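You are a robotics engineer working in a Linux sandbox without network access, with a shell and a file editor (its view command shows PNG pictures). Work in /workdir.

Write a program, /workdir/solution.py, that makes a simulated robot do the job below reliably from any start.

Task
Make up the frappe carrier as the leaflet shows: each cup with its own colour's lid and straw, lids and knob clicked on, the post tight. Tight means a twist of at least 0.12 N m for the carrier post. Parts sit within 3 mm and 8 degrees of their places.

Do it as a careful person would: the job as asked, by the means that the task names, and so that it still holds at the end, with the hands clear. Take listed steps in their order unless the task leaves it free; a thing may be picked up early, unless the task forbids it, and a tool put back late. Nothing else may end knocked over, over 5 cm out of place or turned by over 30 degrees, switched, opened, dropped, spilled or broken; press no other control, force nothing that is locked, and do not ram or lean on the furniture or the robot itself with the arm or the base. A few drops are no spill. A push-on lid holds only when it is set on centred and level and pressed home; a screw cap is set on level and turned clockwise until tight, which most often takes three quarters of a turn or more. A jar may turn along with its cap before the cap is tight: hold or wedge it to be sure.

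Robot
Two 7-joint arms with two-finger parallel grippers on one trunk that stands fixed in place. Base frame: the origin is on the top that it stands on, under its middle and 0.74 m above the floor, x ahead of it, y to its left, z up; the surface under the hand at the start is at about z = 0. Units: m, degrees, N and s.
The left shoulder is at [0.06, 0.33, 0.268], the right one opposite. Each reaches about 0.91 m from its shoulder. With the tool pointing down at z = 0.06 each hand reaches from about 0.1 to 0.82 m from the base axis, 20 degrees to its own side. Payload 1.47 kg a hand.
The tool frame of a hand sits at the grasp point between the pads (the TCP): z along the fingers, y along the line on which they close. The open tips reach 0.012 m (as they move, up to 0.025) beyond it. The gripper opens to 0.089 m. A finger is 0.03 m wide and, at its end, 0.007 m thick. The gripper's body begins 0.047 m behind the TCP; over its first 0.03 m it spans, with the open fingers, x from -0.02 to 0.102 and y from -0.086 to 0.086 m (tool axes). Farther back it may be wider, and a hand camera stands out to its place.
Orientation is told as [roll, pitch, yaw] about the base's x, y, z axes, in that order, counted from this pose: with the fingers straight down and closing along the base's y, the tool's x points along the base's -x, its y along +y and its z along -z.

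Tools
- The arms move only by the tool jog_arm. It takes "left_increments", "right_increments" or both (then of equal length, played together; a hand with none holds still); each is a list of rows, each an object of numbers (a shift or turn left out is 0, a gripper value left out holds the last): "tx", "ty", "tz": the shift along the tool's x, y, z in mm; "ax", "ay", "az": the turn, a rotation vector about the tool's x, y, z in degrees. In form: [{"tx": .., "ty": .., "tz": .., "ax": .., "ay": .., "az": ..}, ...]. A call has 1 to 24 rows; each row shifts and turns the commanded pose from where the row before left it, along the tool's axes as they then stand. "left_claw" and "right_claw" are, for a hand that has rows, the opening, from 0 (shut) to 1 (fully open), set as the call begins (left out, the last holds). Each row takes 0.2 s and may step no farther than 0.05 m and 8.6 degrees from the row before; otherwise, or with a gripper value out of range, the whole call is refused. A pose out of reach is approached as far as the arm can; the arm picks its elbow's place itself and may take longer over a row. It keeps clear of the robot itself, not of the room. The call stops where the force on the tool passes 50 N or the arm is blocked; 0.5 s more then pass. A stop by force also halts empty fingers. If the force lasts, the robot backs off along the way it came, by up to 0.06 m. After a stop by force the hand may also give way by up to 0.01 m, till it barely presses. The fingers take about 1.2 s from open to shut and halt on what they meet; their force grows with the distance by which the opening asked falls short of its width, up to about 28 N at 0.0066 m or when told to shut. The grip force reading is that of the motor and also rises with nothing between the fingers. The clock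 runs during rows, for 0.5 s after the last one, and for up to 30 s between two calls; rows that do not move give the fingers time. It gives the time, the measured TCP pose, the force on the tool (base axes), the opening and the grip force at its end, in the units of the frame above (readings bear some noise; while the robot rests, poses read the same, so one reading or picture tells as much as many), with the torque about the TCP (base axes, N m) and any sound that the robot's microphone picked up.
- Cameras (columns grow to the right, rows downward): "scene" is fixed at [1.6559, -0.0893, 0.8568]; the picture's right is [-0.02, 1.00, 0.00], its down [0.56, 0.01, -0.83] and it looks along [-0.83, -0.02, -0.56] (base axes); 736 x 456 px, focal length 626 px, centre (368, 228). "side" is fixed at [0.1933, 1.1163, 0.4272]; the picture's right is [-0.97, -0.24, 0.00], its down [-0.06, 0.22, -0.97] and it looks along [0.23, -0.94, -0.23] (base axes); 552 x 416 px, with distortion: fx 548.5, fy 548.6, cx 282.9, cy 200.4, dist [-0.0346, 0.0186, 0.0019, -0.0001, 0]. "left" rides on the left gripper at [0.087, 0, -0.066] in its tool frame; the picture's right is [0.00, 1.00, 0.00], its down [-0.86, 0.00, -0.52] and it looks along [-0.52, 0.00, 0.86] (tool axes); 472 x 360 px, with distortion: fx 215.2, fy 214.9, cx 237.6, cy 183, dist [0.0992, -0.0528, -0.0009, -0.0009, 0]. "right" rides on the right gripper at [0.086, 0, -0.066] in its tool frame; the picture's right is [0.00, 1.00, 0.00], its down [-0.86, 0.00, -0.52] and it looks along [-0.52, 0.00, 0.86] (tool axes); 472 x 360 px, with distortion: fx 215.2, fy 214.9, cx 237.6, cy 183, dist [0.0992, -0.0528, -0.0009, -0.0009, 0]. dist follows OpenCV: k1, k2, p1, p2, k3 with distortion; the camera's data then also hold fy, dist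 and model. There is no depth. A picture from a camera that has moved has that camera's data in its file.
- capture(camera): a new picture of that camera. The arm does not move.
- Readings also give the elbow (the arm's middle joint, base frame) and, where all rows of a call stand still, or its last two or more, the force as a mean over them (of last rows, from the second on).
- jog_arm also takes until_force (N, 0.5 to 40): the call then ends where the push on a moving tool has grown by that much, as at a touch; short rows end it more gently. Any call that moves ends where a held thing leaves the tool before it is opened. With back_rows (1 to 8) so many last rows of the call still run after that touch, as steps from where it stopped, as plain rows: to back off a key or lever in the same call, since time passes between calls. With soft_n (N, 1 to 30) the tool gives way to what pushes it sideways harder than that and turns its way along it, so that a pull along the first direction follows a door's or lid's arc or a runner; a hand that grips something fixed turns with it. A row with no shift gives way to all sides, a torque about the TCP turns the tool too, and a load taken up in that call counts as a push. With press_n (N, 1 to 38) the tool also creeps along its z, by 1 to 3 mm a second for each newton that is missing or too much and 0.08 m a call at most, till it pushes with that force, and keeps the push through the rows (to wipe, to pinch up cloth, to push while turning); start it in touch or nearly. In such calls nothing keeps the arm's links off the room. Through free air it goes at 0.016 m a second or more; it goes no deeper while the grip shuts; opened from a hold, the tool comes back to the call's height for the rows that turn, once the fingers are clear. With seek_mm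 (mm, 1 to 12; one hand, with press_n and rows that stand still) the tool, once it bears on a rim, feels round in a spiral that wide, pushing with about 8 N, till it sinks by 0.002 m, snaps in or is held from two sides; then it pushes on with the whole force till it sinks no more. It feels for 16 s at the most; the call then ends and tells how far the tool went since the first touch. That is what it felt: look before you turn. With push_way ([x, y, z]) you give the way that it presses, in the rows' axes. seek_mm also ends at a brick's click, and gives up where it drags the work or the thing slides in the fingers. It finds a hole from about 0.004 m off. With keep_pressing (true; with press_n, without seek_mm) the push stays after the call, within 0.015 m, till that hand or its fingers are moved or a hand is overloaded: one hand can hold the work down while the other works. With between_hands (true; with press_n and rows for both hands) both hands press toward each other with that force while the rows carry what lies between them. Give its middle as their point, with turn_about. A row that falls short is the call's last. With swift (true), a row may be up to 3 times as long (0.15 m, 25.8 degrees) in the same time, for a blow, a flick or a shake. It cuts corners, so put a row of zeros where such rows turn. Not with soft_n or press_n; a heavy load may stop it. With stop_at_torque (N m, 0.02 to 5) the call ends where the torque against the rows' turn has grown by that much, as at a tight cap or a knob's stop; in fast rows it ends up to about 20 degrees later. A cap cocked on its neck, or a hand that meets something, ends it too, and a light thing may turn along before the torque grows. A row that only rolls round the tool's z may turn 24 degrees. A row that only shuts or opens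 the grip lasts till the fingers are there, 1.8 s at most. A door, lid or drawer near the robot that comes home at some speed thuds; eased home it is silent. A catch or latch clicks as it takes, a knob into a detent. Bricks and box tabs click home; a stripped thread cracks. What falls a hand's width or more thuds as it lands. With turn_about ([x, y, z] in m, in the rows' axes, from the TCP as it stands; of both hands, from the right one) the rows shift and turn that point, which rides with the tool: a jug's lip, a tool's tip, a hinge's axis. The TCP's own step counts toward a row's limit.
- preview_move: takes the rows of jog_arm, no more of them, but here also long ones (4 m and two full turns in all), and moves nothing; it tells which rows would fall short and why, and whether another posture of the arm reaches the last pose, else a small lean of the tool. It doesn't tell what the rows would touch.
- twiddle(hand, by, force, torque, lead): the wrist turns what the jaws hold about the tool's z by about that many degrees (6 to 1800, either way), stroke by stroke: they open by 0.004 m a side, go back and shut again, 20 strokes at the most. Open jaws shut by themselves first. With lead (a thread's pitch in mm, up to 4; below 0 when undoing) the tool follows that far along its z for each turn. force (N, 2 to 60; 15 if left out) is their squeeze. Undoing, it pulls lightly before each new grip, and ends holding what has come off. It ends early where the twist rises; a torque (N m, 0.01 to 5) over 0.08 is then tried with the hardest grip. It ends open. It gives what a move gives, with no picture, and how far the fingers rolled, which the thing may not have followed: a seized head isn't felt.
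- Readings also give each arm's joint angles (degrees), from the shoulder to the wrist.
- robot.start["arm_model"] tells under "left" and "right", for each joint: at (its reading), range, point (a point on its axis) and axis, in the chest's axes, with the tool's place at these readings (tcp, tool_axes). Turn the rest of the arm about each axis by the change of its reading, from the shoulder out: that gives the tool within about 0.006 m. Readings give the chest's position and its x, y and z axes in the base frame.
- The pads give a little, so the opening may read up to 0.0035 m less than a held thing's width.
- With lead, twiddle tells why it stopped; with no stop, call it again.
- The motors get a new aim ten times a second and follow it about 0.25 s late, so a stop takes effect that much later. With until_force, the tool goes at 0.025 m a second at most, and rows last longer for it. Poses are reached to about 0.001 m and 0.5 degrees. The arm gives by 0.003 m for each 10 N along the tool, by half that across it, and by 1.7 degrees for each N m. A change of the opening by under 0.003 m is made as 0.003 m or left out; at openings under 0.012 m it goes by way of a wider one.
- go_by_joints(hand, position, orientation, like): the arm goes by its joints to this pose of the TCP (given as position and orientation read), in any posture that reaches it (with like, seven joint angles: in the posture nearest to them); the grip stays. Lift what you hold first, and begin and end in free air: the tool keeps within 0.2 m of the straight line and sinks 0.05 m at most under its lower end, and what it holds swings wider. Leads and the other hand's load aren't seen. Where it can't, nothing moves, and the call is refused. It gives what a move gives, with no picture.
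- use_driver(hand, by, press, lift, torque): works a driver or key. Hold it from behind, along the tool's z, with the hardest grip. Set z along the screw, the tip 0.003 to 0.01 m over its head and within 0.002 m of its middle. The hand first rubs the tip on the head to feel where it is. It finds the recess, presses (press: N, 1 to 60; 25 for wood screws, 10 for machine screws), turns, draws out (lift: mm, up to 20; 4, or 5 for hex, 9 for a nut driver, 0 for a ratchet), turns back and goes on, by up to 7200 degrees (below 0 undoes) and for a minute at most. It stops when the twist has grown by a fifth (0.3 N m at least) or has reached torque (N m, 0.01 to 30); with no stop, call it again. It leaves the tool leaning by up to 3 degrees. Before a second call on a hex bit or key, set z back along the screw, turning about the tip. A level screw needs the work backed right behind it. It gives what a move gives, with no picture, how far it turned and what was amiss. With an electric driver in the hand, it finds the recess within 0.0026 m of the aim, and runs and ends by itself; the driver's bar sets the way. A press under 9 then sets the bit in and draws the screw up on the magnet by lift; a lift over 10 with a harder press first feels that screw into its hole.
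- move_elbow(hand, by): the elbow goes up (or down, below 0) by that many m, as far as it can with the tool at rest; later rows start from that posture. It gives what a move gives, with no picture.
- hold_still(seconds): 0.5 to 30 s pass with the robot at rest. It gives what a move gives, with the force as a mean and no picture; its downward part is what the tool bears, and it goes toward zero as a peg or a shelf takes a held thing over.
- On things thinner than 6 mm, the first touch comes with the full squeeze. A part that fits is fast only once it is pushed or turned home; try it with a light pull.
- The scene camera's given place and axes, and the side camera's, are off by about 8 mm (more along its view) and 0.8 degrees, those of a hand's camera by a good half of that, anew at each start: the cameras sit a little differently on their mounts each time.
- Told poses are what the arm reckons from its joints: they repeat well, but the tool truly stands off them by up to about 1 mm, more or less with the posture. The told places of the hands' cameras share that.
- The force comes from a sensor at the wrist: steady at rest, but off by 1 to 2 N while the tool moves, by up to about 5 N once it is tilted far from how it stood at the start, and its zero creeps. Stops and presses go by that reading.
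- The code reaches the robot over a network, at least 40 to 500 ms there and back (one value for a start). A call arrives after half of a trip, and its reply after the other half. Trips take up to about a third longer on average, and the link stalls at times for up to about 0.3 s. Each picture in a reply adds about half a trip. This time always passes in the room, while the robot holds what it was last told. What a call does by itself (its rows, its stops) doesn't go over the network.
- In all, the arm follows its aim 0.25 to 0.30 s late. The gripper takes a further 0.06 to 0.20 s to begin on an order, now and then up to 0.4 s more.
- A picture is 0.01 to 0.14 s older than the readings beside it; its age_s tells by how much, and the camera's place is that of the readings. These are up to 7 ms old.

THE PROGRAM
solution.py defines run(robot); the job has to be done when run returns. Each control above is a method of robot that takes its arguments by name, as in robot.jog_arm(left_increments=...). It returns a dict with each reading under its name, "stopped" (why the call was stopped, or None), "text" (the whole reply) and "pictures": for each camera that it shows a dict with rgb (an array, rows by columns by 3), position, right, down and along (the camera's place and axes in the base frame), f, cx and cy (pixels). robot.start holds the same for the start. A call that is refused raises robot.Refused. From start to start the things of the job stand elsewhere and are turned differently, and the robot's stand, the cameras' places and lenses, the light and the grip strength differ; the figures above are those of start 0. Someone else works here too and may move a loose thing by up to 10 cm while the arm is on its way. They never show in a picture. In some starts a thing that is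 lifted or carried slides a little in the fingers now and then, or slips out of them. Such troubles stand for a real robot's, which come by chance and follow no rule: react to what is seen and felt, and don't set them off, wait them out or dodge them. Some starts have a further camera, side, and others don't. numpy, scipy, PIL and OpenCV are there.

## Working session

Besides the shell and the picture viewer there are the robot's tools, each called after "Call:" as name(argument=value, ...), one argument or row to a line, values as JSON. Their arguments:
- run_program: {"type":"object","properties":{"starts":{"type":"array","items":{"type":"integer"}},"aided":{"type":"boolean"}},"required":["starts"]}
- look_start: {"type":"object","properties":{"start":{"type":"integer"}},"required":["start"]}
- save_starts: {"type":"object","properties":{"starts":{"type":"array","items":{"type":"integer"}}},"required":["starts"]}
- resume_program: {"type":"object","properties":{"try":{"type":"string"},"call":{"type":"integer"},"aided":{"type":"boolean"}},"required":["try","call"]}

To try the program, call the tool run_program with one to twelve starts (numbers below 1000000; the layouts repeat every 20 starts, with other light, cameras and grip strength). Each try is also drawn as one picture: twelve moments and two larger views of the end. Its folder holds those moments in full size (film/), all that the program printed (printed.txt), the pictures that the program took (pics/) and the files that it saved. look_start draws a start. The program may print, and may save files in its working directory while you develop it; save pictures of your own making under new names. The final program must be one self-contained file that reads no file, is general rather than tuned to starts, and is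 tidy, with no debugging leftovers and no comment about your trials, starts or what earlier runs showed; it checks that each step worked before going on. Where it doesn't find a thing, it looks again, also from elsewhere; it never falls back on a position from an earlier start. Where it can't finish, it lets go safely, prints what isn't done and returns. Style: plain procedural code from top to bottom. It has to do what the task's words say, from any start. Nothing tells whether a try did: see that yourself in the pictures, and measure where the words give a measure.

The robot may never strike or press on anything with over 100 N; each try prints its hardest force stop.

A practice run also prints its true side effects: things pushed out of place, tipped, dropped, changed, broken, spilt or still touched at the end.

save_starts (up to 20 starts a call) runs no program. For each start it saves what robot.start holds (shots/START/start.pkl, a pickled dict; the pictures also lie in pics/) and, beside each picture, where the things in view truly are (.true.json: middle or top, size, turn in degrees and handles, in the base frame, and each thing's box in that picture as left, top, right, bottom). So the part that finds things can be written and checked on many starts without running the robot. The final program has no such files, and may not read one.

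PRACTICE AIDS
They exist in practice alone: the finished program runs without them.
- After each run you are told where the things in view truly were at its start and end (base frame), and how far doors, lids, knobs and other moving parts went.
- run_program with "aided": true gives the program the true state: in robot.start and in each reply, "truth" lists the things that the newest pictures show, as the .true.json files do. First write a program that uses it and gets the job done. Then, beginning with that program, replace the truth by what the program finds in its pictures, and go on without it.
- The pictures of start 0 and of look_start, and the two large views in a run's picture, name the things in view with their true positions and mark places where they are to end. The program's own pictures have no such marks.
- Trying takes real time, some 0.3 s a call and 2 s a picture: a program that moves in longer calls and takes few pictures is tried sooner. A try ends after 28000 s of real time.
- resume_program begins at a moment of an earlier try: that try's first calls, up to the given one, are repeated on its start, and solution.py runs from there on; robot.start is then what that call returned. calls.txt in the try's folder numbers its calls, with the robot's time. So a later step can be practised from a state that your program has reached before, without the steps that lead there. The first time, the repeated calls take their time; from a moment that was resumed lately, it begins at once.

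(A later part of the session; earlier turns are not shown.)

```bash
cd /workdir && cat src/e_job.py; cat mk.py wrap.py dev.py
```

```text
# ---------------------------------------------------------------- taking and putting

LID_OVERLAP = 0.006
CUP_FLOOR = 0.002


def seat_of(thing):
    """The part that this one is set on; None if that is the carrier."""
    below = {'knob': 'post', 'lid': thing['colour'] + ' cup', 'straw': thing['colour'] + ' lid'}
    return things[below[thing['kind']]] if thing['kind'] in below else None


def goal(thing):
    """Where the part's foot belongs, and how far above that it begins to go in."""
    kind, below = thing['kind'], seat_of(thing)
    if kind == 'post':
        return on_carrier(0, 0, SLABS['carrier'][2]), 0.011
    if kind == 'knob':
        return below['p'] + 0.15 * below['a'], 0.012
    if kind == 'lid':
        return below['p'] + (size(below)[1] - LID_OVERLAP) * below['a'], LID_OVERLAP
    if kind == 'straw':
        top = below['p'] + size(below)[1] * below['a']
        return np.r_[top[:2], WELL_FLOOR + CUP_FLOOR], top[2] - WELL_FLOOR - CUP_FLOOR
    well = POT_WELLS[int(thing['name'][-1]) - 1] if kind == 'pot' else {**CUP_WELLS, **TIN_WELLS}[thing['colour']]
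    return on_carrier(*well, WELL_FLOOR), SLABS['carrier'][2] - WELL_FLOOR


@functools.lru_cache(None)
def holds(kind):
    """The ways to hold a part: its foot and axis in tool axes, its width, the tool's lean and a cost."""
    ways, (radii, heights) = [], SHAPES[kind][1:-1].T
    for rank, (height, width, depth) in enumerate(GRIPS[kind]):
        for lean in (0, 10, 20, 30, 45, 60, 75, 90, -10, -20, -30, -45, -60, -75, -90):
            axis = -np.array([np.sin(np.radians(lean)), 0, np.cos(np.radians(lean))])
            for aside in (0, 0.008, -0.008):
                foot = [aside, 0, finger_reach(width) - depth] - height * axis
                points = np.vstack(hand_points(width)) - foot
                along = points @ axis
                room = np.linalg.norm(points - along[:, None] * axis, axis=1) - np.interp(along - 0.001, heights, radii, -1, -1)
                if room.min() > -0.0015:
                    ways.append((foot, axis, width, abs(lean), abs(lean) / 100 + 0.25 * rank + 0.3 * (aside != 0)))
    return [np.array(column) for column in zip(*ways)]


def opening(width):
    return min(FULL_GAP, width + 0.014)


def hold_costs(thing, p, a, maps, wanted=True):
    """For each way to hold the part at this pose: the cost of the best tool pose, and that pose."""
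    feet, axes, widths, _, _ = holds(thing['kind'])
    places, turns = tool_poses(p, a, feet, axes)
    costs = np.full(len(places), np.inf)
    chosen = np.repeat(np.broadcast_to(wanted, len(feet)), 24)
    costs[chosen] = pose_costs(places[chosen], turns[chosen], opening(widths.max()), maps)
    best = np.arange(len(feet)) * 24 + costs.reshape(-1, 24).argmin(1)
    return costs[best], places[best], turns[best]


def free_spots(thing, maps):
    """A few level, open spots within easy reach where the part can be set down, the best first."""
    spots = table_spots(0.02, 0)
    round_it = spots[:, None] + 0.05 * level(np.arange(8) * np.pi / 4)[:, :2]
    floor = ground(spots)
    room = [headroom(maps[48], np.dstack([points, np.broadcast_to(0.009, points.shape[:2])])) > 0 for points in (spots[:, None], round_it)]
    reach = np.linalg.norm(spots - shoulder()[:2], axis=1)
    costs = np.linalg.norm(spots - thing['p'][:2], axis=1) + 0.4 * ~room[1] + 4 * np.clip(np.abs(reach - 0.47) - 0.12, 0, 1)
    costs += 4 * np.clip(0.12 - on_top(spots), 0, 1)
    costs[~room[0] | (np.ptp(ground(round_it), axis=1) > 0) | (floor > 0.01)] = np.inf
    chosen = []
    while np.isfinite(costs.min()) and len(chosen) < 3:
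        chosen.append(spots[np.argmin(costs)])
        costs[np.linalg.norm(spots - chosen[-1], axis=1) < 0.09] = np.inf
    return chosen


def resting_axes(thing, spot):
    """How the part can be left at a spot: standing, or else lying, in a few directions."""
    (foot, top) = SHAPES[thing['kind']][1], SHAPES[thing['kind']][np.argmax(SHAPES[thing['kind']][:, 0])]
    slope = np.arctan2(top[0] - foot[0], max(top[1], 0.01))
    heading = np.arctan2(*(shoulder()[:2] - spot)[::-1]) + np.radians([0, 60, -60, 180])
    return [UP] * (thing['kind'] != 'straw'), list(np.cos(slope) * level(heading) + np.sin(slope) * UP) * (thing['kind'] != 'lid')


def plan(thing):
    """How to take a part: the tool's pose, the part's width there, and where to leave it if it can't go straight in."""
    maps = obstacles(thing)
    _, _, widths, leans, own = holds(thing['kind'])
    here, places, turns = hold_costs(thing, thing['p'], thing['a'], maps)
    there = hold_costs(thing, goal(thing)[0], UP, maps, leans <= LEANS[thing['kind']])[0] + own
    total, stop, standing = here + there, None, there
    for lying, spot in [(lying, spot) for lying in (0, 1) for spot in free_spots(thing, maps)] if np.isinf(total.min()) else []:
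        for axis in resting_axes(thing, spot)[lying]:
            foot = rest(thing, spot[None], axis[None])[0]
            costs = hold_costs(thing, foot, axis, maps)[0]
            if np.isfinite((costs + (standing if lying else there)).min()):
                standing = standing if lying else np.minimum(standing, costs)
                total, stop = here + costs + own, (foot, axis)
            if np.isfinite(total.min()):
                break
        if np.isfinite(total.min()):
            break
    if np.isinf(total.min()):
        raise RuntimeError(f"there is no way to take the {thing['name']}")
    best = np.argmin(total)
    return places[best], turns[best], widths[best], stop


def take(thing):
    """Grips a part and lifts it off; returns where it has to be set down first, if anywhere."""
    for _ in range(6):
        if thing['p'] is None:
            seek(thing)
        place, turn, width, stop = plan(thing)
        travel(place + 0.06 * UP, turn, opening(width))
        before = thing['p'], thing['a']
        if locate(thing):
            break
    else:
        raise RuntimeError(f"the {thing['name']} can't be made out")
    twist = turned(np.cross(before[1], thing['a']))
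    place, turn = thing['p'] + twist @ (place - before[0]), twist @ turn
    follow([(place + 0.055 * UP, turn)])
    thing['moved'], thing['placed'] = state['count'], False
    follow([(place + 0.012 * UP, turn)], step=0.005, until_force=5)
    if reading('position')[2] < place[2] + 0.016:
        follow([(place, turn)], step=0.003, until_force=5)
    if reading('position')[2] > place[2] + 0.003:
        raise RuntimeError(f"the fingers met something on their way to the {thing['name']}")
    set_gap(0)
    if not 0.5 * width < reading('finger_gap') + 0.001 < width + 0.005:
        raise RuntimeError(f"the fingers did not close on the {thing['name']}")
    place, turn = tool_pose()
    foot, axis = (thing['p'] - place) @ turn, thing['a'] @ turn
    thing['held'], thing['width'] = (foot * [1, 0, 1], unit(axis * [1, 0, 1])), width
    if measure_grip(thing, look(), (0.0015, 0.001, 0.02)) < 0.3:
        raise RuntimeError(f"what the fingers hold doesn't look like the {thing['name']}")
    if thing['kind'] in ('post', 'straw') and tilt(thing['a']) < 20:
        expect(rise(0.04, step=0.008))
    return stop


def aim(thing, p, a):
    """The tool's pose, nearest to its present one, that puts the held part's foot at p and its axis along a."""
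    turn = tool_pose()[1]
    axis = np.cross(turn @ thing['held'][1], a)
    turn = turned(unit(axis) * np.arcsin(min(1, np.linalg.norm(axis)))) @ turn
    return p - turn @ thing['held'][0], turn


def carry(thing, p, a, height):
    """Takes the held part to this height over a pose, with the hand turned so that it can come down; False if it can't."""
    places, turns = tool_poses(p, a, *(np.array([value]) for value in thing['held']))
    costs = pose_costs(places, turns, opening(thing['width']), obstacles())
    costs += 0.05 * (1 - turns[:, :, 0] @ tool_pose()[1][:, 0])
    if np.isfinite(costs.min()):
        travel(places[np.argmin(costs)] + height * UP, turns[np.argmin(costs)])
    return np.isfinite(costs.min())


def let_go(thing):
    """Opens the fingers and takes the hand up from the part."""
    load()
    thing['held'], thing['moved'] = None, state['count']
    set_gap(opening(thing['width']))
    expect(rise(0.06, step=0.012))


def set_down(thing, stop=None):
    """Leaves the held part at a free spot."""
    stops = [stop] if stop else []
    for lying, spot in [(lying, spot) for lying in (0, 1) for spot in free_spots(thing, obstacles())]:
        stops += [(rest(thing, spot[None], axis[None])[0], axis) for axis in resting_axes(thing, spot)[lying]]
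    for p, a in stops:
        if carry(thing, p, a, 0.025):
            measure_grip(thing, look(), (0.001, 0.001, 0.02))
            follow([aim(thing, p + 0.015 * UP, a)], step=0.01)
            follow([aim(thing, p - 0.003 * UP, a)], step=0.0015, until_force=2.5)
            let_go(thing)
            thing['p'], thing['a'] = np.r_[thing['p'][:2], p[2]], a
            return
    raise RuntimeError(f"there is no free spot for the {thing['name']}")


def line_up(thing):
    """Brings the held part right over its seat, going by pictures of both; False if the grip doesn't allow it."""
    clear = 0.035 if thing['kind'] in ('lid', 'knob') else 0.014
    for attempt in range(5):
        p, depth = goal(thing)
        if tilt(-thing['held'][1]) > LEANS[thing['kind']] or not carry(thing, p, UP, depth + clear):
            return False
        view, expected = look(), thing['p']
        held = measure_grip(thing, view, (0.001, 0.001, 0.02))
        if not measure_carrier(view):
            return False
        if seat_of(thing):
            fit(seat_of(thing), [view], (0.0015, 0.0015, 1e-4, 1e-4, 1e-4, 1e-4))
        if held > 0.3 and np.linalg.norm(goal(thing)[0] - p) + np.linalg.norm(thing['p'] - expected) < 0.005 and tilt(thing['a']) < 4:
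            return True
    return False


def lower(thing):
    """Lets the held part down into its seat; tells how far above its goal it came to rest."""
    p, depth = goal(thing)
    follow([aim(thing, p + (depth + 0.009) * UP, UP)], step=0.008)
    follow([aim(thing, p + (depth + 0.003) * UP, UP)], step=0.002, until_force=4)
    if depth > 0.03 and not follow([aim(thing, p + (depth - 0.008) * UP, UP)], step=0.0015, until_force=3):
        follow([aim(thing, p + 0.008 * UP, UP)], step=0.005, until_force=4)
    if depth < 0.03 or load()['p'][2] < p[2] + 0.012:
        follow([aim(thing, p - 0.004 * UP, UP)], step=0.0012, until_force=3)
    return load()['p'][2] - p[2]


def clicked():
    return 'click' in str(state['reply'].get('heard'))


def press(thing):
    """Pushes the held lid or knob home; tells whether it clicked."""
    for force in (12, 12, 8):
        if not clicked():
            rise(-0.012, step=0.001, until_force=force)
    home = clicked()
    rise(min(0.012, max(0, reading('contact_force')[2]) * 0.0003), step=0.003)
    return home


def tighten(post):
    """Screws the post down until the wrist feels it tight."""
    for _ in range(4):
        reply = call('twiddle', hand=state['hand'], by=1080, lead=1.25, torque=0.2)
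        if 'torque asked' in str(reply['stopped']):
            return True
    return False


def sits(thing):
    """Looks whether a part stands in its place."""
    view = look()
    measure_carrier(view)
    p = goal(thing)[0]
    thing['p'], thing['a'] = p, UP
    fit(thing, [view], (0.003, 0.003, 0.001, 0.01, 0.01, 0.01), (4, 3, 2, 1.5))
    return match(thing, [view])[0] > 0.4 and np.linalg.norm(thing['p'] - p) < 0.0035 and tilt(thing['a']) < 5


def put_in(thing):
    """Puts the held part in its place and makes it fast; False if it has to be gripped anew first."""
    for _ in range(3):
        if not line_up(thing):
            return False
        short = lower(thing)
        if short < {'post': 0.007, 'knob': 0.009, 'lid': 0.009}.get(thing['kind'], 0.004):
            if thing['kind'] not in ('knob', 'lid') or press(thing):
                break
        print(f"The {thing['name']} did not go in; trying again.")
        expect(rise(goal(thing)[1] + 0.01, step=0.008))
    else:
        return False
    thing['placed'] = True
    if thing['kind'] == 'post':
        load()
        thing['held'] = None
        thing['placed'] = tighten(thing)
    let_go(thing)
    thing['placed'] = thing['placed'] and sits(thing)
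    return True


def recover():
    """After a mishap: frees the hand, keeping a part that it still holds."""
    thing = load()
    if thing and reading('finger_gap') < 0.4 * thing['width']:
        thing['held'], thing['moved'] = None, state['count']
        rise(0.05, step=0.02)
        seek(thing)
    elif thing:
        rise(0.04, step=0.01)
    else:
        set_gap(reading('finger_gap') + 0.012)
        rise(0.07, step=0.012)


def bring(thing):
    """Brings one part to its place, by way of free spots where the grip has to change."""
    mishap = False
    for _ in range(8):
        try:
            if mishap:
                mishap = False
                recover()
            stop = None if thing.get('held') else take(thing)
            if stop or not put_in(thing):
                set_down(thing, stop)
            if thing.get('placed'):
                return True
        except RuntimeError as trouble:
            print(f"{thing['name']}: {trouble}")
            mishap = True
    return False


def run(robot):
    state.update(robot=robot, reply=robot.start, count=0, views=[], fixtures=list(STAND),
                 mount={name: np.zeros(6) for name in ('left', 'right', 'scene')},
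                 white={name: np.array([133.0, 122.0, 110.0]) for name in ('left', 'right', 'scene')})
    list_things()
    for state['hand'] in ('left', 'right'):
        rise(max(0, 0.4 - reading('position')[2]))
    state['hand'] = 'left'
    park()
    state['hand'] = 'right'
    go_by_joints(shoulder() * [1, 1, 0] + [0.25, 0.1, 0.42], upright_tool(0.4))
    survey()
    for kind in ('post', 'knob', 'pot', 'tin', 'cup', 'lid', 'straw'):
        for thing in [thing for thing in things.values() if thing['kind'] == kind]:
            if not bring(thing):
                print(f"Not done: the {thing['name']} and all after it.")
                return
    rise(0.1)
    print('All parts are in place.')
import sys; sys.path.insert(0,'/workdir')
import dev
src=dev.build(); compile(src,'x','exec')
if sys.argv[1:]==['final']: open('/workdir/solution.py','w').write(src)
else:
    extra=open(sys.argv[1]).read() if sys.argv[1:] else 'entry=None\n'
    open('/workdir/solution.py','w').write("import sys\nsys.path.insert(0,'/workdir')\nimport wrap\nSRC="+repr(src)+"\n"+extra+"def run(robot):\n    wrap.run_logged(robot,SRC,entry)\n")
# dev wrapper: runs the built program with logging (not part of the final program)
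import os
os.environ['OMP_NUM_THREADS']=os.environ['OPENBLAS_NUM_THREADS']='1'
import sys,time,pickle,traceback,types,builtins
sys.path.insert(0,'/workdir')
import numpy as np, cv2
cv2.setNumThreads(1)
import dev
def make(src):
    M=types.ModuleType('main'); open('built.py','w').write(src); exec(compile(src,'built.py','exec'),M.__dict__); return M
def run_logged(robot,src,entry=None):
    M=make(src); F=open('log.txt','w',buffering=1); D={'depth':0,'truth':[],'n':0,'t0':time.time(),'view':None}
    def log(*a): print(f"{D['n']:4d} {M.state.get('reply',{}).get('clock',0):6.1f}"+' '*D['depth'],*a,file=F)
    def short(x):
        if isinstance(x,dict): return x.get('name') or 'v%s'%x.get('number')
        if isinstance(x,np.ndarray): return str(x.round(4).tolist()) if x.size<=3 else '..'
        if isinstance(x,(tuple,list)): return '('+','.join(short(y) for y in x[:4])+')'
        if isinstance(x,(float,np.floating)): return '%.4f'%x
        return str(x)
    class R:
        start=robot.start; Refused=robot.Refused
        def __getattr__(s,name):
            def f(**k):
                try: r=getattr(robot,name)(**k)
                finally: D['n']+=1
                if name=='capture': D['truth']=r.get('truth',[]) or []; return r
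                h=M.state['hand']; rows=k.get(h+'_increments')
                log('>',name,len(rows) if rows else '',{a:round(b,2) for a,b in k.items() if isinstance(b,(int,float))} or '',r[h+'_position'],r[h+'_orientation'],'gap',r[h+'_finger_gap'],'F',r[h+'_contact_force'],'q',[round(x) for x in r[h+'_joint angles']],r.get('heard') or '',('STOP '+r['stopped']) if r['stopped'] else '')
                return r
            return f
    def err(t):
        if t['p'] is None or t['kind'] not in M.SHAPES: return ''
        q=dev.true_for(M,t,D['truth']) if D['truth'] else None
        o=f"p {t['p'].round(4)} tilt {M.tilt(t['a']):.1f}"
        if t.get('held'): o+=f" held {(t['held'][0]*1000).round(1)} {np.degrees(np.arctan2(-t['held'][1][0],-t['held'][1][2])):.1f}"
        return o+(f" ERR {((M.middle(t)-q['centre'])*1000).round(1)} true tilt {q['tilt']}" if q else '')
    def wrap(name,pic=False):
        g=getattr(M,name)
        def f(*a,**k):
            if name not in QUIET: log(name,*[short(x) for x in a[:2]])
            D['depth']+=1; t0=time.process_time()
            try: r=g(*a,**k)
            finally: D['depth']-=1
            t=a[0] if a and isinstance(a[0],dict) and 'kind' in a[0] else None; extra=''
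            if name=='look': D['view']=r; return r
            if pic and D['view'] is not None and D['view']['tool']:
                v=D['view']; c=t or M.things['carrier']
                if c['p'] is not None: extra='m %.2f/%.1f v%d'%(*M.match(c,[v]),v['number'])
                if name=='measure_carrier': extra+=f" c {c['p'][:2].round(4)} {np.degrees(np.arctan2(c['a'][1],c['a'][0])):.2f}"
                cv2.imwrite('v%03d.jpg'%v['number'],dev.draw(M,v,M.things.values(),2),[1,88])
            log('=',name,short(r),t['name'] if t else '',err(t) if t else '',extra,'cpu %.1f'%(time.process_time()-t0) if time.process_time()-t0>2 else '')
            if name=='survey':
                log('mount',{h:(m*1000).round(1).tolist() for h,m in M.state['mount'].items()},M.state['white'])
                try: D['truth']=D['all']
                except KeyError: pass
                for x in M.things.values(): log('  ',x['name'],'%.2f'%x.get('score',0),err(x) or short((x['p'],x['a'])))
            if name in('survey','bring'):
                keep={k:v for k,v in M.state.items() if k not in('robot','views','reply')}
                pickle.dump((M.things,keep),open('state_%d.pkl'%D['n'],'wb'))
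                if name=='bring': log('CHECKPOINT',D['n'],t['name'])
            return r
        setattr(M,name,f)
    QUIET={'look','adopt','measure_grip','measure_carrier','plan','sits','locate','find'}
    for n in 'survey seek take plan set_down line_up lower press tighten put_in recover bring adopt look look_at find'.split():
        if hasattr(M,n): wrap(n)
    for n in 'locate measure_grip measure_carrier sits'.split(): wrap(n,True)
    D['all']=robot.start.get('truth') or []
    def pr(*a): log('PRINT',*a); builtins.print(*a)
    M.print=pr
    try: (entry or (lambda M,r:M.run(r)))(M,R())
    except Exception: log(traceback.format_exc()); builtins.print(traceback.format_exc()[-600:])
    log('END cpu %.0f real %.0f'%(time.process_time(),time.time()-D['t0']))
import sys,glob,pickle,time,types,json
sys.path.insert(0,'/workdir')
import numpy as np, cv2
from tools import sheet,truth,start
np.set_printoptions(precision=4,suppress=True,linewidth=200)
def build():
    return ''.join(open(f).read() for f in sorted(glob.glob('/workdir/src/[a-z]_*.py')))
def load():
    src=build(); open('/workdir/tmp/built.py','w').write(src)
    M=types.ModuleType('main'); exec(compile(src,'/workdir/tmp/built.py','exec'),M.__dict__); return M
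def tool_of(M,pic):
    C=np.stack([pic['right'],pic['down'],pic['along']],1)
    s,c=np.sin(np.radians(31)),np.cos(np.radians(31))
    Ct=np.array([[0,1,0],[-c,0,-s],[-s,0,c]]).T
    R=C@Ct.T
    return np.array(pic['position'])-R@[0.086,0,-0.066],R
def survey_views(M,run):
    return [M.make_view(h,r['pictures'][h],tool_of(M,r['pictures'][h]) if h!='scene' else None,0.0887) for h,r in pickle.load(open(f'/workdir/runs/{run}/log.pkl','rb')) if h!='left']
def draw(M,view,ths,sc=2,cov=None):
    o=cv2.resize(np.clip(view['image'][:,:,::-1]*1.2,0,255).astype(np.uint8),None,fx=sc,fy=sc,interpolation=cv2.INTER_CUBIC)
    for t in ths:
        if t['p'] is None or t['kind']=='rack': continue
        X,T,w,paints=M.outline(t['kind'],t['p'][None],t['a'][None],M.camera(view)[0],120 if t['kind'] in M.SHAPES else 300)
        uv=M.project(view,X); hid=M.sample(M.cover(view,t),uv,9)[0]<X[0,:,2]
        for (x,y),k,h in zip(uv[0,:-len(paints)],w[0],hid):
            if k>0 and abs(x)<2000 and abs(y)<2000: cv2.circle(o,(int(round((x+0.5)*sc-0.5)),int(round((y+0.5)*sc-0.5))),1 if sc>2 else 0,(0,255,0) if h else (255,0,255),-1)
    if cov is not None:
        m=cv2.resize((M.cover(view,cov)>5).astype(np.uint8),None,fx=sc,fy=sc); o[cv2.morphologyEx(m,cv2.MORPH_GRADIENT,np.ones((2,2)))>0]=(0,255,255)
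    return o
def true_for(M,t,T):
    key={'cup':t['colour']+' frappe cup','straw':t['colour']+' drinking straw','pot':'milk portion pot','tin':t['name'],'knob':'carrying knob','post':'carrier post'}.get(t['kind'])
    c=[x for x in T if x['name']==key]
    if not c or t['p'] is None: return None
    return min(c,key=lambda x:np.linalg.norm(x['centre']-M.middle(t)))
```

```bash
cd /workdir && python3 mk.py && ls runs
```

```text
002_start13
003_start0
004_start0
004_start20
004_start40
005_start0
006_start1
006_start12
006_start13
006_start15
006_start18
006_start19
006_start2
006_start4
006_start5
006_start6
006_start7
006_start8
```

Call:
run_program(
  starts=[0,3],
  aided=true,
)

```text
start 0: the program ran to its end; ended at 214 s after 85 calls; force stops 4, the hardest at 65 N; side effects: frappe post is still touched; picture: runs/007_start0/film.png
truly, at the start (base frame, m): red frappe cup middle [0.616, -0.285, 0.058], turned -110.0 degrees; red drinking straw middle [0.271, 0.09, 0.085], turned 135.0 degrees; blue frappe cup middle [0.52, -0.3, 0.058], turned 133.0 degrees; blue drinking straw middle [0.22, 0.141, 0.085], turned 135.0 degrees; yellow frappe cup middle [0.454, -0.252, 0.058], turned -169.0 degrees; yellow drinking straw middle [0.296, 0.064, 0.085], turned 135.0 degrees; green frappe cup middle [0.628, -0.404, 0.058], turned -20.0 degrees; green drinking straw middle [0.245, 0.115, 0.085], turned 135.0 degrees; milk portion pot middle [0.357, -0.148, 0.022], turned -130.0 degrees; milk portion pot middle [0.536, 0.037, 0.022], turned 30.0 degrees; milk portion pot middle [0.284, 0.192, 0.022], turned 168.0 degrees; milk portion pot middle [0.214, 0.067, 0.022], turned 115.0 degrees; coffee tin middle [0.392, 0.143, 0.042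], turned -57.0 degrees; sugar tin middle [0.368, 0.032, 0.042], turned -162.0 degrees; carrier post middle [0.301, -0.039, 0.089], turned 135.0 degrees; carrying knob middle [0.267, 0.012, 0.025], turned -108.0 degrees
truly, at the end (base frame, m): red frappe cup middle [0.616, -0.285, 0.058], turned -110.0 degrees; red drinking straw middle [0.271, 0.09, 0.085], turned 135.0 degrees; blue frappe cup middle [0.521, -0.3, 0.058], turned 133.0 degrees; blue drinking straw middle [0.22, 0.141, 0.085], turned 135.0 degrees; yellow frappe cup middle [0.454, -0.252, 0.058], turned -169.0 degrees; yellow drinking straw middle [0.296, 0.064, 0.085], turned 135.0 degrees; green frappe cup middle [0.628, -0.405, 0.058], turned -20.0 degrees; green drinking straw middle [0.245, 0.115, 0.085], turned 135.0 degrees; milk portion pot middle [0.357, -0.148, 0.022], turned -130.0 degrees; milk portion pot middle [0.536, 0.037, 0.022], turned 30.0 degrees; milk portion pot middle [0.284, 0.192, 0.022], turned 168.0 degrees; milk portion pot middle [0.214, 0.067, 0.022], turned 115.0 degrees; coffee tin middle [0.392, 0.143, 0.042], turned -57.0 degrees; sugar tin middle [0.368, 0.032, 0.042], turned -162.0 degrees; carrier post middle [0.445, -0.183, 0.186], turned 128.0 degrees; carrying knob middle [0.267, 0.012, 0.025], turned -108.0 degrees
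The post did not go in; trying again.
post: the arm was stopped: stopped in row 1 (right hand): the force on the tool passed its limit at 55 N (the readings are from after the stop); the commanded pose is now the measured one
post: the arm was stopped: stopped in row 4 (right hand): the force on the tool passed its limit at 53 N (the readings are from after the stop); the commanded pose is now the measured one
post: the arm was stopped: stopped in row 3 (right hand): the force on the tool passed its limit at 52 N (the readings are from after the stop); the commanded pose is now the measured one
post: the arm was stopped: stopped in row 1 (right hand): the force on the tool passed its limit at 65 N (the readings are from after the stop); the commanded pose is now the measured one
post: there is no free spot for the post
post: there is no free spot for the post
post: there is no free spot for the post
post: there is no free spot for the post
Not done: the post and all after it.

start 3: the program ran to its end; ended at 284 s after 97 calls; force stops 0; side effects: none; picture: runs/007_start3/film.png
truly, at the start (base frame, m): red frappe cup middle [0.61, -0.281, 0.058], turned 135.0 degrees; red drinking straw middle [0.235, 0.054, 0.085], turned 135.0 degrees; blue frappe cup middle [0.496, -0.352, 0.058], turned 136.0 degrees; blue drinking straw middle [0.185, 0.105, 0.085], turned 135.0 degrees; yellow frappe cup middle [0.653, -0.356, 0.058], turned 36.0 degrees; yellow drinking straw middle [0.261, 0.029, 0.085], turned 135.0 degrees; green frappe cup middle [0.59, -0.428, 0.058], turned -140.0 degrees; green drinking straw middle [0.21, 0.08, 0.085], turned 135.0 degrees; milk portion pot middle [0.322, -0.18, 0.022], turned -127.0 degrees; milk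 portion pot middle [0.45, 0.057, 0.022], turned 8.0 degrees; milk portion pot middle [0.165, 0.038, 0.022], turned -24.0 degrees; milk portion pot middle [0.338, 0.236, 0.022], turned -102.0 degrees; coffee tin middle [0.33, 0.114, 0.042], turned -53.0 degrees; sugar tin middle [0.344, 0.002, 0.042], turned 48.0 degrees; carrier post middle [0.265, -0.074, 0.089], turned 135.0 degrees; carrying knob middle [0.311, -0.047, 0.025], turned -151.0 degrees
truly, at the end (base frame, m): red frappe cup middle [0.61, -0.281, 0.058], turned 135.0 degrees; red drinking straw middle [0.236, 0.054, 0.085], turned 135.0 degrees; blue frappe cup middle [0.497, -0.352, 0.058], turned 136.0 degrees; blue drinking straw middle [0.185, 0.105, 0.085], turned 135.0 degrees; yellow frappe cup middle [0.653, -0.356, 0.058], turned 36.0 degrees; yellow drinking straw middle [0.261, 0.029, 0.085], turned 135.0 degrees; green frappe cup middle [0.59, -0.428, 0.058], turned -140.0 degrees; green drinking straw middle [0.21, 0.08, 0.085], turned 135.0 degrees; milk portion pot middle [0.322, -0.18, 0.022], turned -127.0 degrees; milk portion pot middle [0.45, 0.057, 0.022], turned 8.0 degrees; milk portion pot middle [0.165, 0.037, 0.022], turned -24.0 degrees; milk portion pot middle [0.338, 0.236, 0.022], turned -102.0 degrees; coffee tin middle [0.33, 0.114, 0.042], turned -53.0 degrees; sugar tin middle [0.344, 0.002, 0.042], turned 48.0 degrees; carrier post middle [0.411, -0.078, 0.038], turned 134.0 degrees; carrying knob middle [0.311, -0.047, 0.025], turned -151.0 degrees
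post: the post can't be made out
post: there is no way to take the post
post: there is no way to take the post
post: there is no way to take the post
post: there is no way to take the post
post: there is no way to take the post
post: there is no way to take the post
Not done: the post and all after it.
```

```bash
cd /workdir && cut -c1-260 runs/007_start0/log.txt | sed -n 1,175p | grep -v "adopt\|= find" | tail -125
```

```text
  24   69.0  = look_at v8    
  24   69.0  look_at [0.3152, 0.11, -0.0] 0.3400
  25   69.0   > jog_arm 13 {'right_claw': 1.0} [0.4824, -0.1051, 0.2303] [-6.4, -1.4, 106.5] gap 0.0887 F [0.1, 0.0, 0.0] q [20, -3, 8, 122, 1, 55, 101]  
  26   73.5   > jog_arm 12 {'right_claw': 1.0} [0.4014, 0.0885, 0.2315] [-0.1, -0.1, 164.7] gap 0.0887 F [0.2, 0.1, -0.1] q [32, 14, 21, 100, -5, 67, 70]  
  27   76.7  = look_at v9    
  27   76.7  look_at [0.3152, 0.11, -0.0] 0.3400
  28   76.7   > jog_arm 14 {'right_claw': 1.0} [0.321, 0.1332, 0.2296] [0.1, 0.0, -114.1] gap 0.0887 F [0.0, 0.3, 0.0] q [31, 14, 33, 102, -8, 67, 0]  
  29   81.4   > jog_arm 14 {'right_claw': 1.0} [0.2547, 0.1698, 0.2298] [-0.3, 0.1, -47.9] gap 0.0887 F [0.2, 0.1, 0.2] q [31, 17, 43, 100, -12, 68, -55]  
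  30   84.6  = look_at v10    
  30   84.6  look_at [0.3152, 0.11, -0.0] 0.3400
  31   84.6   > jog_arm 15 {'right_claw': 1.0} [0.2548, 0.1697, 0.2297] [-0.3, 0.1, -48.0] gap 0.0887 F [0.2, 0.0, 0.0] q [31, 17, 43, 100, -12, 68, -55]  
  32   86.7   > jog_arm 10  [0.2548, 0.1697, 0.2297] [-0.3, 0.1, -48.0] gap 0.0887 F [0.2, 0.1, 0.3] q [31, 17, 43, 100, -12, 68, -55]  
  33   87.8  = look_at v11    
  33   87.8 = survey None    cpu 49.7
  33   87.8 mount {'left': [0.0, 0.0, 0.0, 0.0, 0.0, 0.0], 'right': [3.3, -2.1, 2.8, 2.0, 2.9, -0.8], 'scene': [8.7, -6.8, 25.2, -5.3, 0.9, -2.4]} {'left': array([133., 122., 110.]), 'right': array([118.1736, 111.9707, 102.5336], dtype=float32), 'scene': array
  33   87.8    carrier 0.00 ([0.5046, -0.102, 0.0],[-0.7099, 0.7043, 0.0])
  33   87.8    mat 0.61 ([0.5149, -0.0915, -0.0],[-0.7084, 0.7058, 0.0])
  33   87.8    leaflet 0.56 ([0.5107, -0.4405, -0.0],[-0.7272, 0.6865, -0.0])
  33   87.8    rack 0.00 ([0.2574, 0.1021, 0.0],[-0.7095, 0.7047, -0.0])
  33   87.8    red cup 0.84 p [ 0.6153 -0.2842  0.0083] tilt 0.0 ERR [-0.7  0.8  0.3] true tilt 0
  33   87.8    yellow cup 0.70 p [ 0.4533 -0.2521  0.008 ] tilt 0.0 ERR [-0.7 -0.1  0. ] true tilt 0
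  33   87.8    green cup 0.80 p [ 0.6276 -0.4042  0.008 ] tilt 0.0 ERR [-0.4 -0.2  0. ] true tilt 0
  33   87.8    blue cup 0.84 p [ 0.5195 -0.3     0.0079] tilt 0.0 ERR [-0.5  0.  -0.1] true tilt 0
  33   87.8    red lid 0.70 p [ 0.701  -0.0885  0.0082] tilt 0.0
  33   87.8    yellow lid 0.75 p [ 0.7855 -0.1795  0.0081] tilt 0.0
  33   87.8    green lid 0.73 p [ 0.7552 -0.3271  0.0076] tilt 0.0
  33   87.8    blue lid 0.77 p [ 0.7184 -0.4646  0.0079] tilt 0.0
  33   87.8    red straw 0.72 p [0.2703 0.0894 0.0084] tilt 0.0 ERR [-0.7 -0.6 -1.6] true tilt 0
  33   87.8    yellow straw 0.62 p [0.2954 0.0643 0.0086] tilt 0.0 ERR [-0.6  0.3 -1.4] true tilt 0
  33   87.8    green straw 0.70 p [0.2447 0.1148 0.0078] tilt 0.0 ERR [-0.3 -0.2 -2.2] true tilt 0
  33   87.8    blue straw 0.56 p [0.2191 0.1402 0.0075] tilt 0.0 ERR [-0.9 -0.8 -2.5] true tilt 0
  33   87.8    sugar tin 0.66 p [0.3674 0.0323 0.0083] tilt 0.0 ERR [-0.6  0.3  0.3] true tilt 0
  33   87.8    coffee tin 0.71 p [0.3908 0.1438 0.0086] tilt 0.0 ERR [-1.2  0.8  0.6] true tilt 0
  33   87.8    knob 0.54 p [0.2655 0.0117 0.0081] tilt 0.0 ERR [-1.5 -0.3 -0.4] true tilt 0
  33   87.8    post 0.67 p [ 0.2995 -0.0392  0.0076] tilt 0.0 ERR [-1.5 -0.2 -0.4] true tilt 0
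  33   87.8    milk pot 1 0.77 p [0.2832 0.1928 0.008 ] tilt 0.0 ERR [-0.8  0.8 -0. ] true tilt 0
  33   87.8    milk pot 2 0.72 p [0.5346 0.0375 0.0083] tilt 0.0 ERR [-1.4  0.5  0.3] true tilt 0
  33   87.8    milk pot 3 0.72 p [ 0.3565 -0.148   0.008 ] tilt 0.0 ERR [-0.5 -0.  -0. ] true tilt 0
  33   87.8    milk pot 4 0.69 p [0.2134 0.0668 0.0077] tilt 0.0 ERR [-0.6 -0.2 -0.3] true tilt 0
  33   87.8 bring post
  33   87.8  take post
  33   87.8   = plan ([0.2995, -0.0392, 0.1446],..,0.0200,None) post p [ 0.2995 -0.0392  0.0076] tilt 0.0 ERR [-1.5 -0.2 -0.4] true tilt 0  
  34   87.8   > jog_arm 16 {'right_claw': 0.38} [0.2994, -0.0395, 0.2042] [0.1, 0.3, -129.4] gap 0.034 F [-0.1, 0.2, 0.2] q [17, -19, 31, 138, 11, 59, -10]  
  35  122.4   = locate True post p [ 0.2998 -0.0387  0.0076] tilt 0.0 ERR [-1.2  0.3 -0.4] true tilt 0 m 0.74/1.0 v12 
  36  122.4   > jog_arm 1  [0.2998, -0.0382, 0.2005] [-0.2, 0.0, -129.4] gap 0.0344 F [-0.1, 0.0, 0.2] q [17, -19, 31, 138, 11, 59, -10]  
  37  125.1   > jog_arm 9 {'until_force': 5} [0.3001, -0.0386, 0.1564] [0.1, -0.4, -129.9] gap 0.0344 F [-0.1, 0.4, 0.3] q [17, -14, 33, 142, 10, 51, -7]  
  38  127.7   > jog_arm 4 {'until_force': 5} [0.2996, -0.0393, 0.144] [0.2, 0.4, -129.4] gap 0.034 F [0.0, 0.4, 0.3] q [17, -13, 33, 144, 10, 48, -8]  
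  39  129.4   > jog_arm 1 {'right_claw': 0.0} [0.2996, -0.0393, 0.1441] [0.1, 0.4, -129.4] gap 0.0199 F [0.1, 0.3, 0.5] q [17, -13, 33, 144, 10, 48, -8]  
  40  130.8   = measure_grip 0.7401 post p [ 0.2988 -0.0397  0.028 ] tilt 0.8 held [ -1.6  -0.6 116.1] -1.2 ERR [-0.5  0.1 20. ] true tilt 0 m 0.74/0.4 v13 
  41  130.8   > jog_arm 6  [0.2994, -0.0389, 0.1841] [0.2, 0.4, -129.4] gap 0.0199 F [-0.1, 0.3, -0.7] q [18, -18, 32, 140, 11, 55, -9]  
  41  134.4  = take None post p [ 0.2987 -0.0394  0.068 ] tilt 0.8 held [ -1.6  -0.6 116.1] -1.2 ERR [-0.7  0.5 60. ] true tilt 0  cpu 4.2
  41  134.4  put_in post
  41  134.4   line_up post
  42  134.4    > jog_arm 11  [0.5046, -0.102, 0.1675] [-0.7, 0.9, -134.9] gap 0.0199 F [-2.7, 1.7, -0.4] q [6, 10, 22, 117, -3, 54, -16]  
  43  137.9    = measure_grip 0.5762 post p [ 0.5028 -0.0993  0.0737] tilt 1.7 held [-0.8 -2.  93.8] -0.5 ERR [-0.  -0.3 41.7] true tilt 1 m 0.58/0.3 v14 
  43  137.9    = measure_carrier True   m 0.87/0.9 v14 c [ 0.5131 -0.1059] 135.29 
  44  137.9    > jog_arm 3  [0.517, -0.1016, 0.1626] [1.0, 1.5, -134.6] gap 0.0199 F [-5.3, 2.8, 22.0] q [6, 11, 21, 116, -6, 52, -15]  
  45  141.8    > jog_arm 1  [0.5132, -0.1049, 0.1465] [1.0, 0.6, -135.2] gap 0.0199 F [-5.4, 4.1, 22.3] q [7, 12, 21, 117, -7, 51, -14]  
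  46  142.8    = measure_grip 0.4873 post p [ 0.5127 -0.1051  0.0526] tilt 0.2 held [-1.4 -1.9 93.8] -0.8 ERR [-0.1  1.1 24.6] true tilt 0 m 0.49/0.3 v15 
  46  142.8    = measure_carrier True   m 0.47/0.9 v15 c [ 0.5158 -0.1064] 135.23 
  46  142.8   = line_up True post p [ 0.5127 -0.1051  0.0526] tilt 0.2 held [-1.4 -1.9 93.8] -0.8 ERR [-0.1  1.1 24.6] true tilt 0  cpu 4.1
  46  142.8   lower post
  47  142.8    > jog_arm 1  [0.5146, -0.105, 0.1433] [0.5, 0.5, -135.1] gap 0.0199 F [-8.6, 5.3, 27.0] q [6, 13, 21, 116, -6, 51, -14]  
  48  146.1    > jog_arm 5 {'until_force': 4} [0.5148, -0.1053, 0.1434] [0.2, 0.2, -135.1] gap 0.0199 F [-2.1, -0.1, 1.0] q [6, 13, 21, 116, -6, 51, -14]  STOP stopped in row 3 (right hand): the force on the tool changed by as much as was asked; the commanded 
  49  147.5    > jog_arm 22 {'until_force': 3} [0.5144, -0.1053, 0.1434] [0.3, 0.4, -135.1] gap 0.0196 F [-0.5, 0.1, 0.6] q [6, 13, 21, 116, -6, 51, -14]  STOP stopped in row 3 (right hand): the force on the tool changed by as much as was asked; the commanded 
  49  149.0   = lower 0.0221 post p [ 0.5129 -0.1049  0.0496] tilt 0.8 held [-1.4 -1.9 93.8] -0.8 ERR [ 0.9  0.8 21.5] true tilt 0  
  49  149.0   PRINT The post did not go in; trying again.
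  50  149.0   > jog_arm 3  [0.515, -0.105, 0.1643] [0.4, 0.5, -135.0] gap 0.0196 F [0.0, 0.0, -0.7] q [6, 11, 21, 115, -5, 54, -15]  
  50  150.5   line_up post
  51  150.5    > jog_arm 3  [0.517, -0.1054, 0.1565] [0.9, 0.6, -135.2] gap 0.0196 F [-4.3, -1.4, 16.4] q [6, 12, 21, 115, -6, 53, -14]  
  52  152.1    > jog_arm 1  [0.517, -0.1046, 0.1561] [1.2, 0.4, -134.8] gap 0.0196 F [-9.0, -2.1, 31.7] q [7, 12, 21, 115, -7, 53, -14]  
  53  153.2    = measure_grip 0.5762 post p [ 0.5183 -0.1037  0.0622] tilt 9.8 held [ 0.9 -1.7 93.9] 9.4 ERR [-8.7 -7.3 20. ] true tilt 1 m 0.58/0.3 v16 
  53  153.2    = measure_carrier True   m 0.52/0.9 v16 c [ 0.5195 -0.1099] 135.11 
  54  153.2    > jog_arm 4  [0.5322, -0.0924, 0.1545] [0.6, -8.4, -135.0] gap 0.0196 F [-6.5, 5.0, 43.7] q [11, 22, 20, 100, -11, 67, -10]  
  55  157.3    > jog_arm 1  [0.5329, -0.0942, 0.1551] [0.5, -8.4, -135.2] gap 0.0196 F [0.3, -0.4, 1.0] q [11, 22, 20, 100, -11, 67, -10]  STOP stopped in row 1 (right hand): the force on the tool passed its limit at 55 N (the readings are from after the stop)
  55  158.5  PRINT post: the arm was stopped: stopped in row 1 (right hand): the force on the tool passed its limit at 55 N (the readings are from after the stop); the commanded pose is now the measured one
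  55  158.5  recover
  56  158.5   > jog_arm 5  [0.5323, -0.094, 0.1938] [0.4, -8.1, -135.0] gap 0.0196 F [0.1, 0.2, -0.5] q [10, 20, 20, 97, -10, 72, -12]  
  56  160.4  = recover None    
  56  160.4  put_in post
  56  160.4   line_up post
  57  160.4    > jog_arm 4  [0.5314, -0.0976, 0.155] [0.8, -9.9, -135.1] gap 0.0196 F [-3.3, -0.4, 15.7] q [11, 23, 20, 99, -12, 69, -10]  
  58  162.2    > jog_arm 1  [0.5311, -0.0973, 0.1549] [1.1, -9.3, -135.1] gap 0.0196 F [-5.6, -0.4, 31.2] q [11, 22, 20, 100, -12, 68, -10]  
  59  163.3    = measure_grip 0.5883 post p [ 0.5242 -0.1036  0.0701] tilt 10.8 held [ 4.5 -2.1 85.2] 20.1 ERR [-12.3 -11.6  27.6] true tilt 11 m 0.59/0.3 v17 
  59  163.3    = measure_carrier True   m 0.84/1.0 v17 c [ 0.5232 -0.1131] 135.27 
  60  163.3    > jog_arm 4  [0.5442, -0.0853, 0.1518] [1.0, -17.8, -135.2] gap 0.0196 F [-0.7, -0.2, 3.1] q [16, 33, 18, 84, -15, 82, -8]  STOP stopped in row 4 (right hand): the force on the tool passed its limit at 53 N (the readings are from after the stop)
  60  167.3  PRINT post: the arm was stopped: stopped in row 4 (right hand): the force on the tool passed its limit at 53 N (the readings are from after the stop); the commanded pose is now the measured one
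  60  167.3  recover
  61  167.3   > jog_arm 5  [0.5447, -0.0847, 0.1905] [0.9, -17.5, -135.1] gap 0.0196 F [-0.1, 0.2, -0.6] q [16, 31, 18, 80, -14, 87, -9]  
  61  169.1  = recover None    
  61  169.1  put_in post
  61  169.1   line_up post
  62  169.1    > jog_arm 4  [0.5414, -0.0948, 0.1372] [1.4, -20.4, -135.3] gap 0.0196 F [-0.1, 0.7, 5.7] q [16, 34, 17, 84, -16, 83, -8]  
  63  171.0    = measure_grip 0.5892 post p [ 0.5222 -0.1146  0.0659] tilt 7.6 held [-1.  -1.3 76.4] 27.9 ERR [-18.3 -16.1  40.2] true tilt 23 m 0.59/0.4 v18 
  63  171.0    = measure_carrier True   m 0.86/1.0 v18 c [ 0.5234 -0.1132] 135.27 
  64  171.0    > jog_arm 4  [0.5521, -0.0866, 0.1309] [0.7, -28.6, -135.7] gap 0.0196 F [0.9, 2.8, 22.9] q [21, 47, 15, 65, -17, 98, -8]  
  65  175.0    > jog_arm 1  [0.5535, -0.0844, 0.1289] [0.7, -27.4, -135.2] gap 0.0196 F [6.2, 6.2, 35.5] q [20, 46, 16, 66, -17, 96, -9]  
  66  176.1    = measure_grip 0.5863 post p [ 0.5268 -0.1111  0.0661] tilt 0.7 held [-4.7 -0.8 73.1] 27.9 ERR [-13.2 -12.   46.1] true tilt 32 m 0.59/0.3 v19 
  66  176.1    = measure_carrier True   m 0.67/1.0 v19 c [ 0.5232 -0.1137] 135.27 
  67  176.1    > jog_arm 3  [0.5546, -0.0841, 0.1263] [0.2, -27.8, -135.2] gap 0.0196 F [-1.7, 0.2, 1.9] q [21, 47, 15, 65, -17, 97, -9]  STOP stopped in row 3 (right hand): the force on the tool passed its limit at 52 N (the readings are from after the stop);
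  67  180.2  PRINT post: the arm was stopped: stopped in row 3 (right hand): the force on the tool passed its limit at 52 N (the readings are from after the stop); the commanded pose is now the measured one
  67  180.2  recover
  68  180.2   > jog_arm 5  [0.5551, -0.0836, 0.1665] [0.5, -27.3, -135.0] gap 0.0196 F [0.1, 0.5, -1.1] q [21, 45, 16, 62, -16, 101, -10]  
  68  182.0  = recover None    
  68  182.0  put_in post
  68  182.0   line_up post
  69  182.0    > jog_arm 4  [0.5513, -0.0852, 0.1246] [0.2, -28.9, -135.2] gap 0.0196 F [0.5, 2.4, 16.4] q [21, 48, 15, 65, -17, 98, -9]  
  70  183.8    > jog_arm 1  [0.5531, -0.0842, 0.1231] [0.3, -27.7, -135.4] gap 0.0196 F [3.3, 6.0, 27.7] q [21, 47, 15, 66, -16, 96, -8]  
  71  184.9    = measure_grip 0.4767 post p [ 0.525  -0.1109  0.0737] tilt 2.9 held [-11.4  -1.   61.8] 24.8 ERR [-7.  -6.2 55.6] true tilt 36 m 0.48/0.3 v20 
  71  184.9    = measure_carrier True   m 0.65/1.0 v20 c [ 0.5231 -0.1133] 135.22 
  72  184.9    > jog_arm 3  [0.5566, -0.0798, 0.1184] [0.5, -24.0, -134.9] gap 0.0196 F [12.0, 14.7, 44.5] q [20, 44, 16, 71, -16, 90, -8]  
  73  188.1    > jog_arm 1  [0.5571, -0.0796, 0.1177] [0.7, -23.5, -135.0] gap 0.0196 F [-0.1, 0.1, -0.8] q [20, 44, 16, 72, -16, 89, -8]  STOP stopped in row 1 (right hand): the force on the tool passed its limit at 65 N (the readings are from after the stop)
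  73  189.2  PRINT post: the arm was stopped: stopped in row 1 (right hand): the force on the tool passed its limit at 65 N (the readings are from after the stop); the commanded pose is now the measured one
  73  189.2  recover
  74  189.2   > jog_arm 5  [0.5565, -0.08, 0.1571] [0.6, -23.7, -134.9] gap 0.0196 F [0.1, 0.0, -0.8] q [20, 42, 16, 69, -16, 94, -9]  
  74  191.1  = recover None    
  74  191.1  put_in post
  74  191.1   line_up post
  75  191.1    > jog_arm 4  [0.5513, -0.0859, 0.1137] [0.5, -25.7, -135.4] gap 0.0192 F [2.0, 3.4, 15.5] q [20, 44, 15, 72, -16, 91, -8]  
  76  192.9    > jog_arm 1  [0.5532, -0.0825, 0.1106] [0.5, -24.0, -134.8] gap 0.0192 F [8.3, 10.4, 22.1] q [19, 43, 15, 74, -16, 88, -8]  
  77  194.0    = measure_grip 0.0523 post p [ 0.5244 -0.1104  0.0839] tilt 9.8 held [-25.7  -1.2  40.7] 14.2 ERR [ 4.9  6.7 71.7] true tilt 45 m 0.05/0.2 v21 
  77  194.0    = measure_carrier True   m 0.53/0.9 v21 c [ 0.5233 -0.1135] 135.24 
  78  194.0    > jog_arm 4  [0.5431, -0.097, 0.0701] [0.1, -14.5, -135.1] gap 0.0192 F [1.1, 0.1, 2.5] q [14, 35, 16, 95, -15, 66, -8]  
  79  197.3    > jog_arm 1  [0.548, -0.0897, 0.0834] [0.1, -13.8, -135.1] gap 0.0192 F [0.0, 0.1, -0.8] q [14, 35, 17, 93, -14, 68, -8]  
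  80  198.5    = measure_grip 0.4860 post p [ 0.5206 -0.1155  0.0617] tilt 16.5 held [-31.4  -1.1  30. ] -2.7 ERR [18.8 20.8 62.4] true tilt 68 m 0.49/0.1 v22 
```

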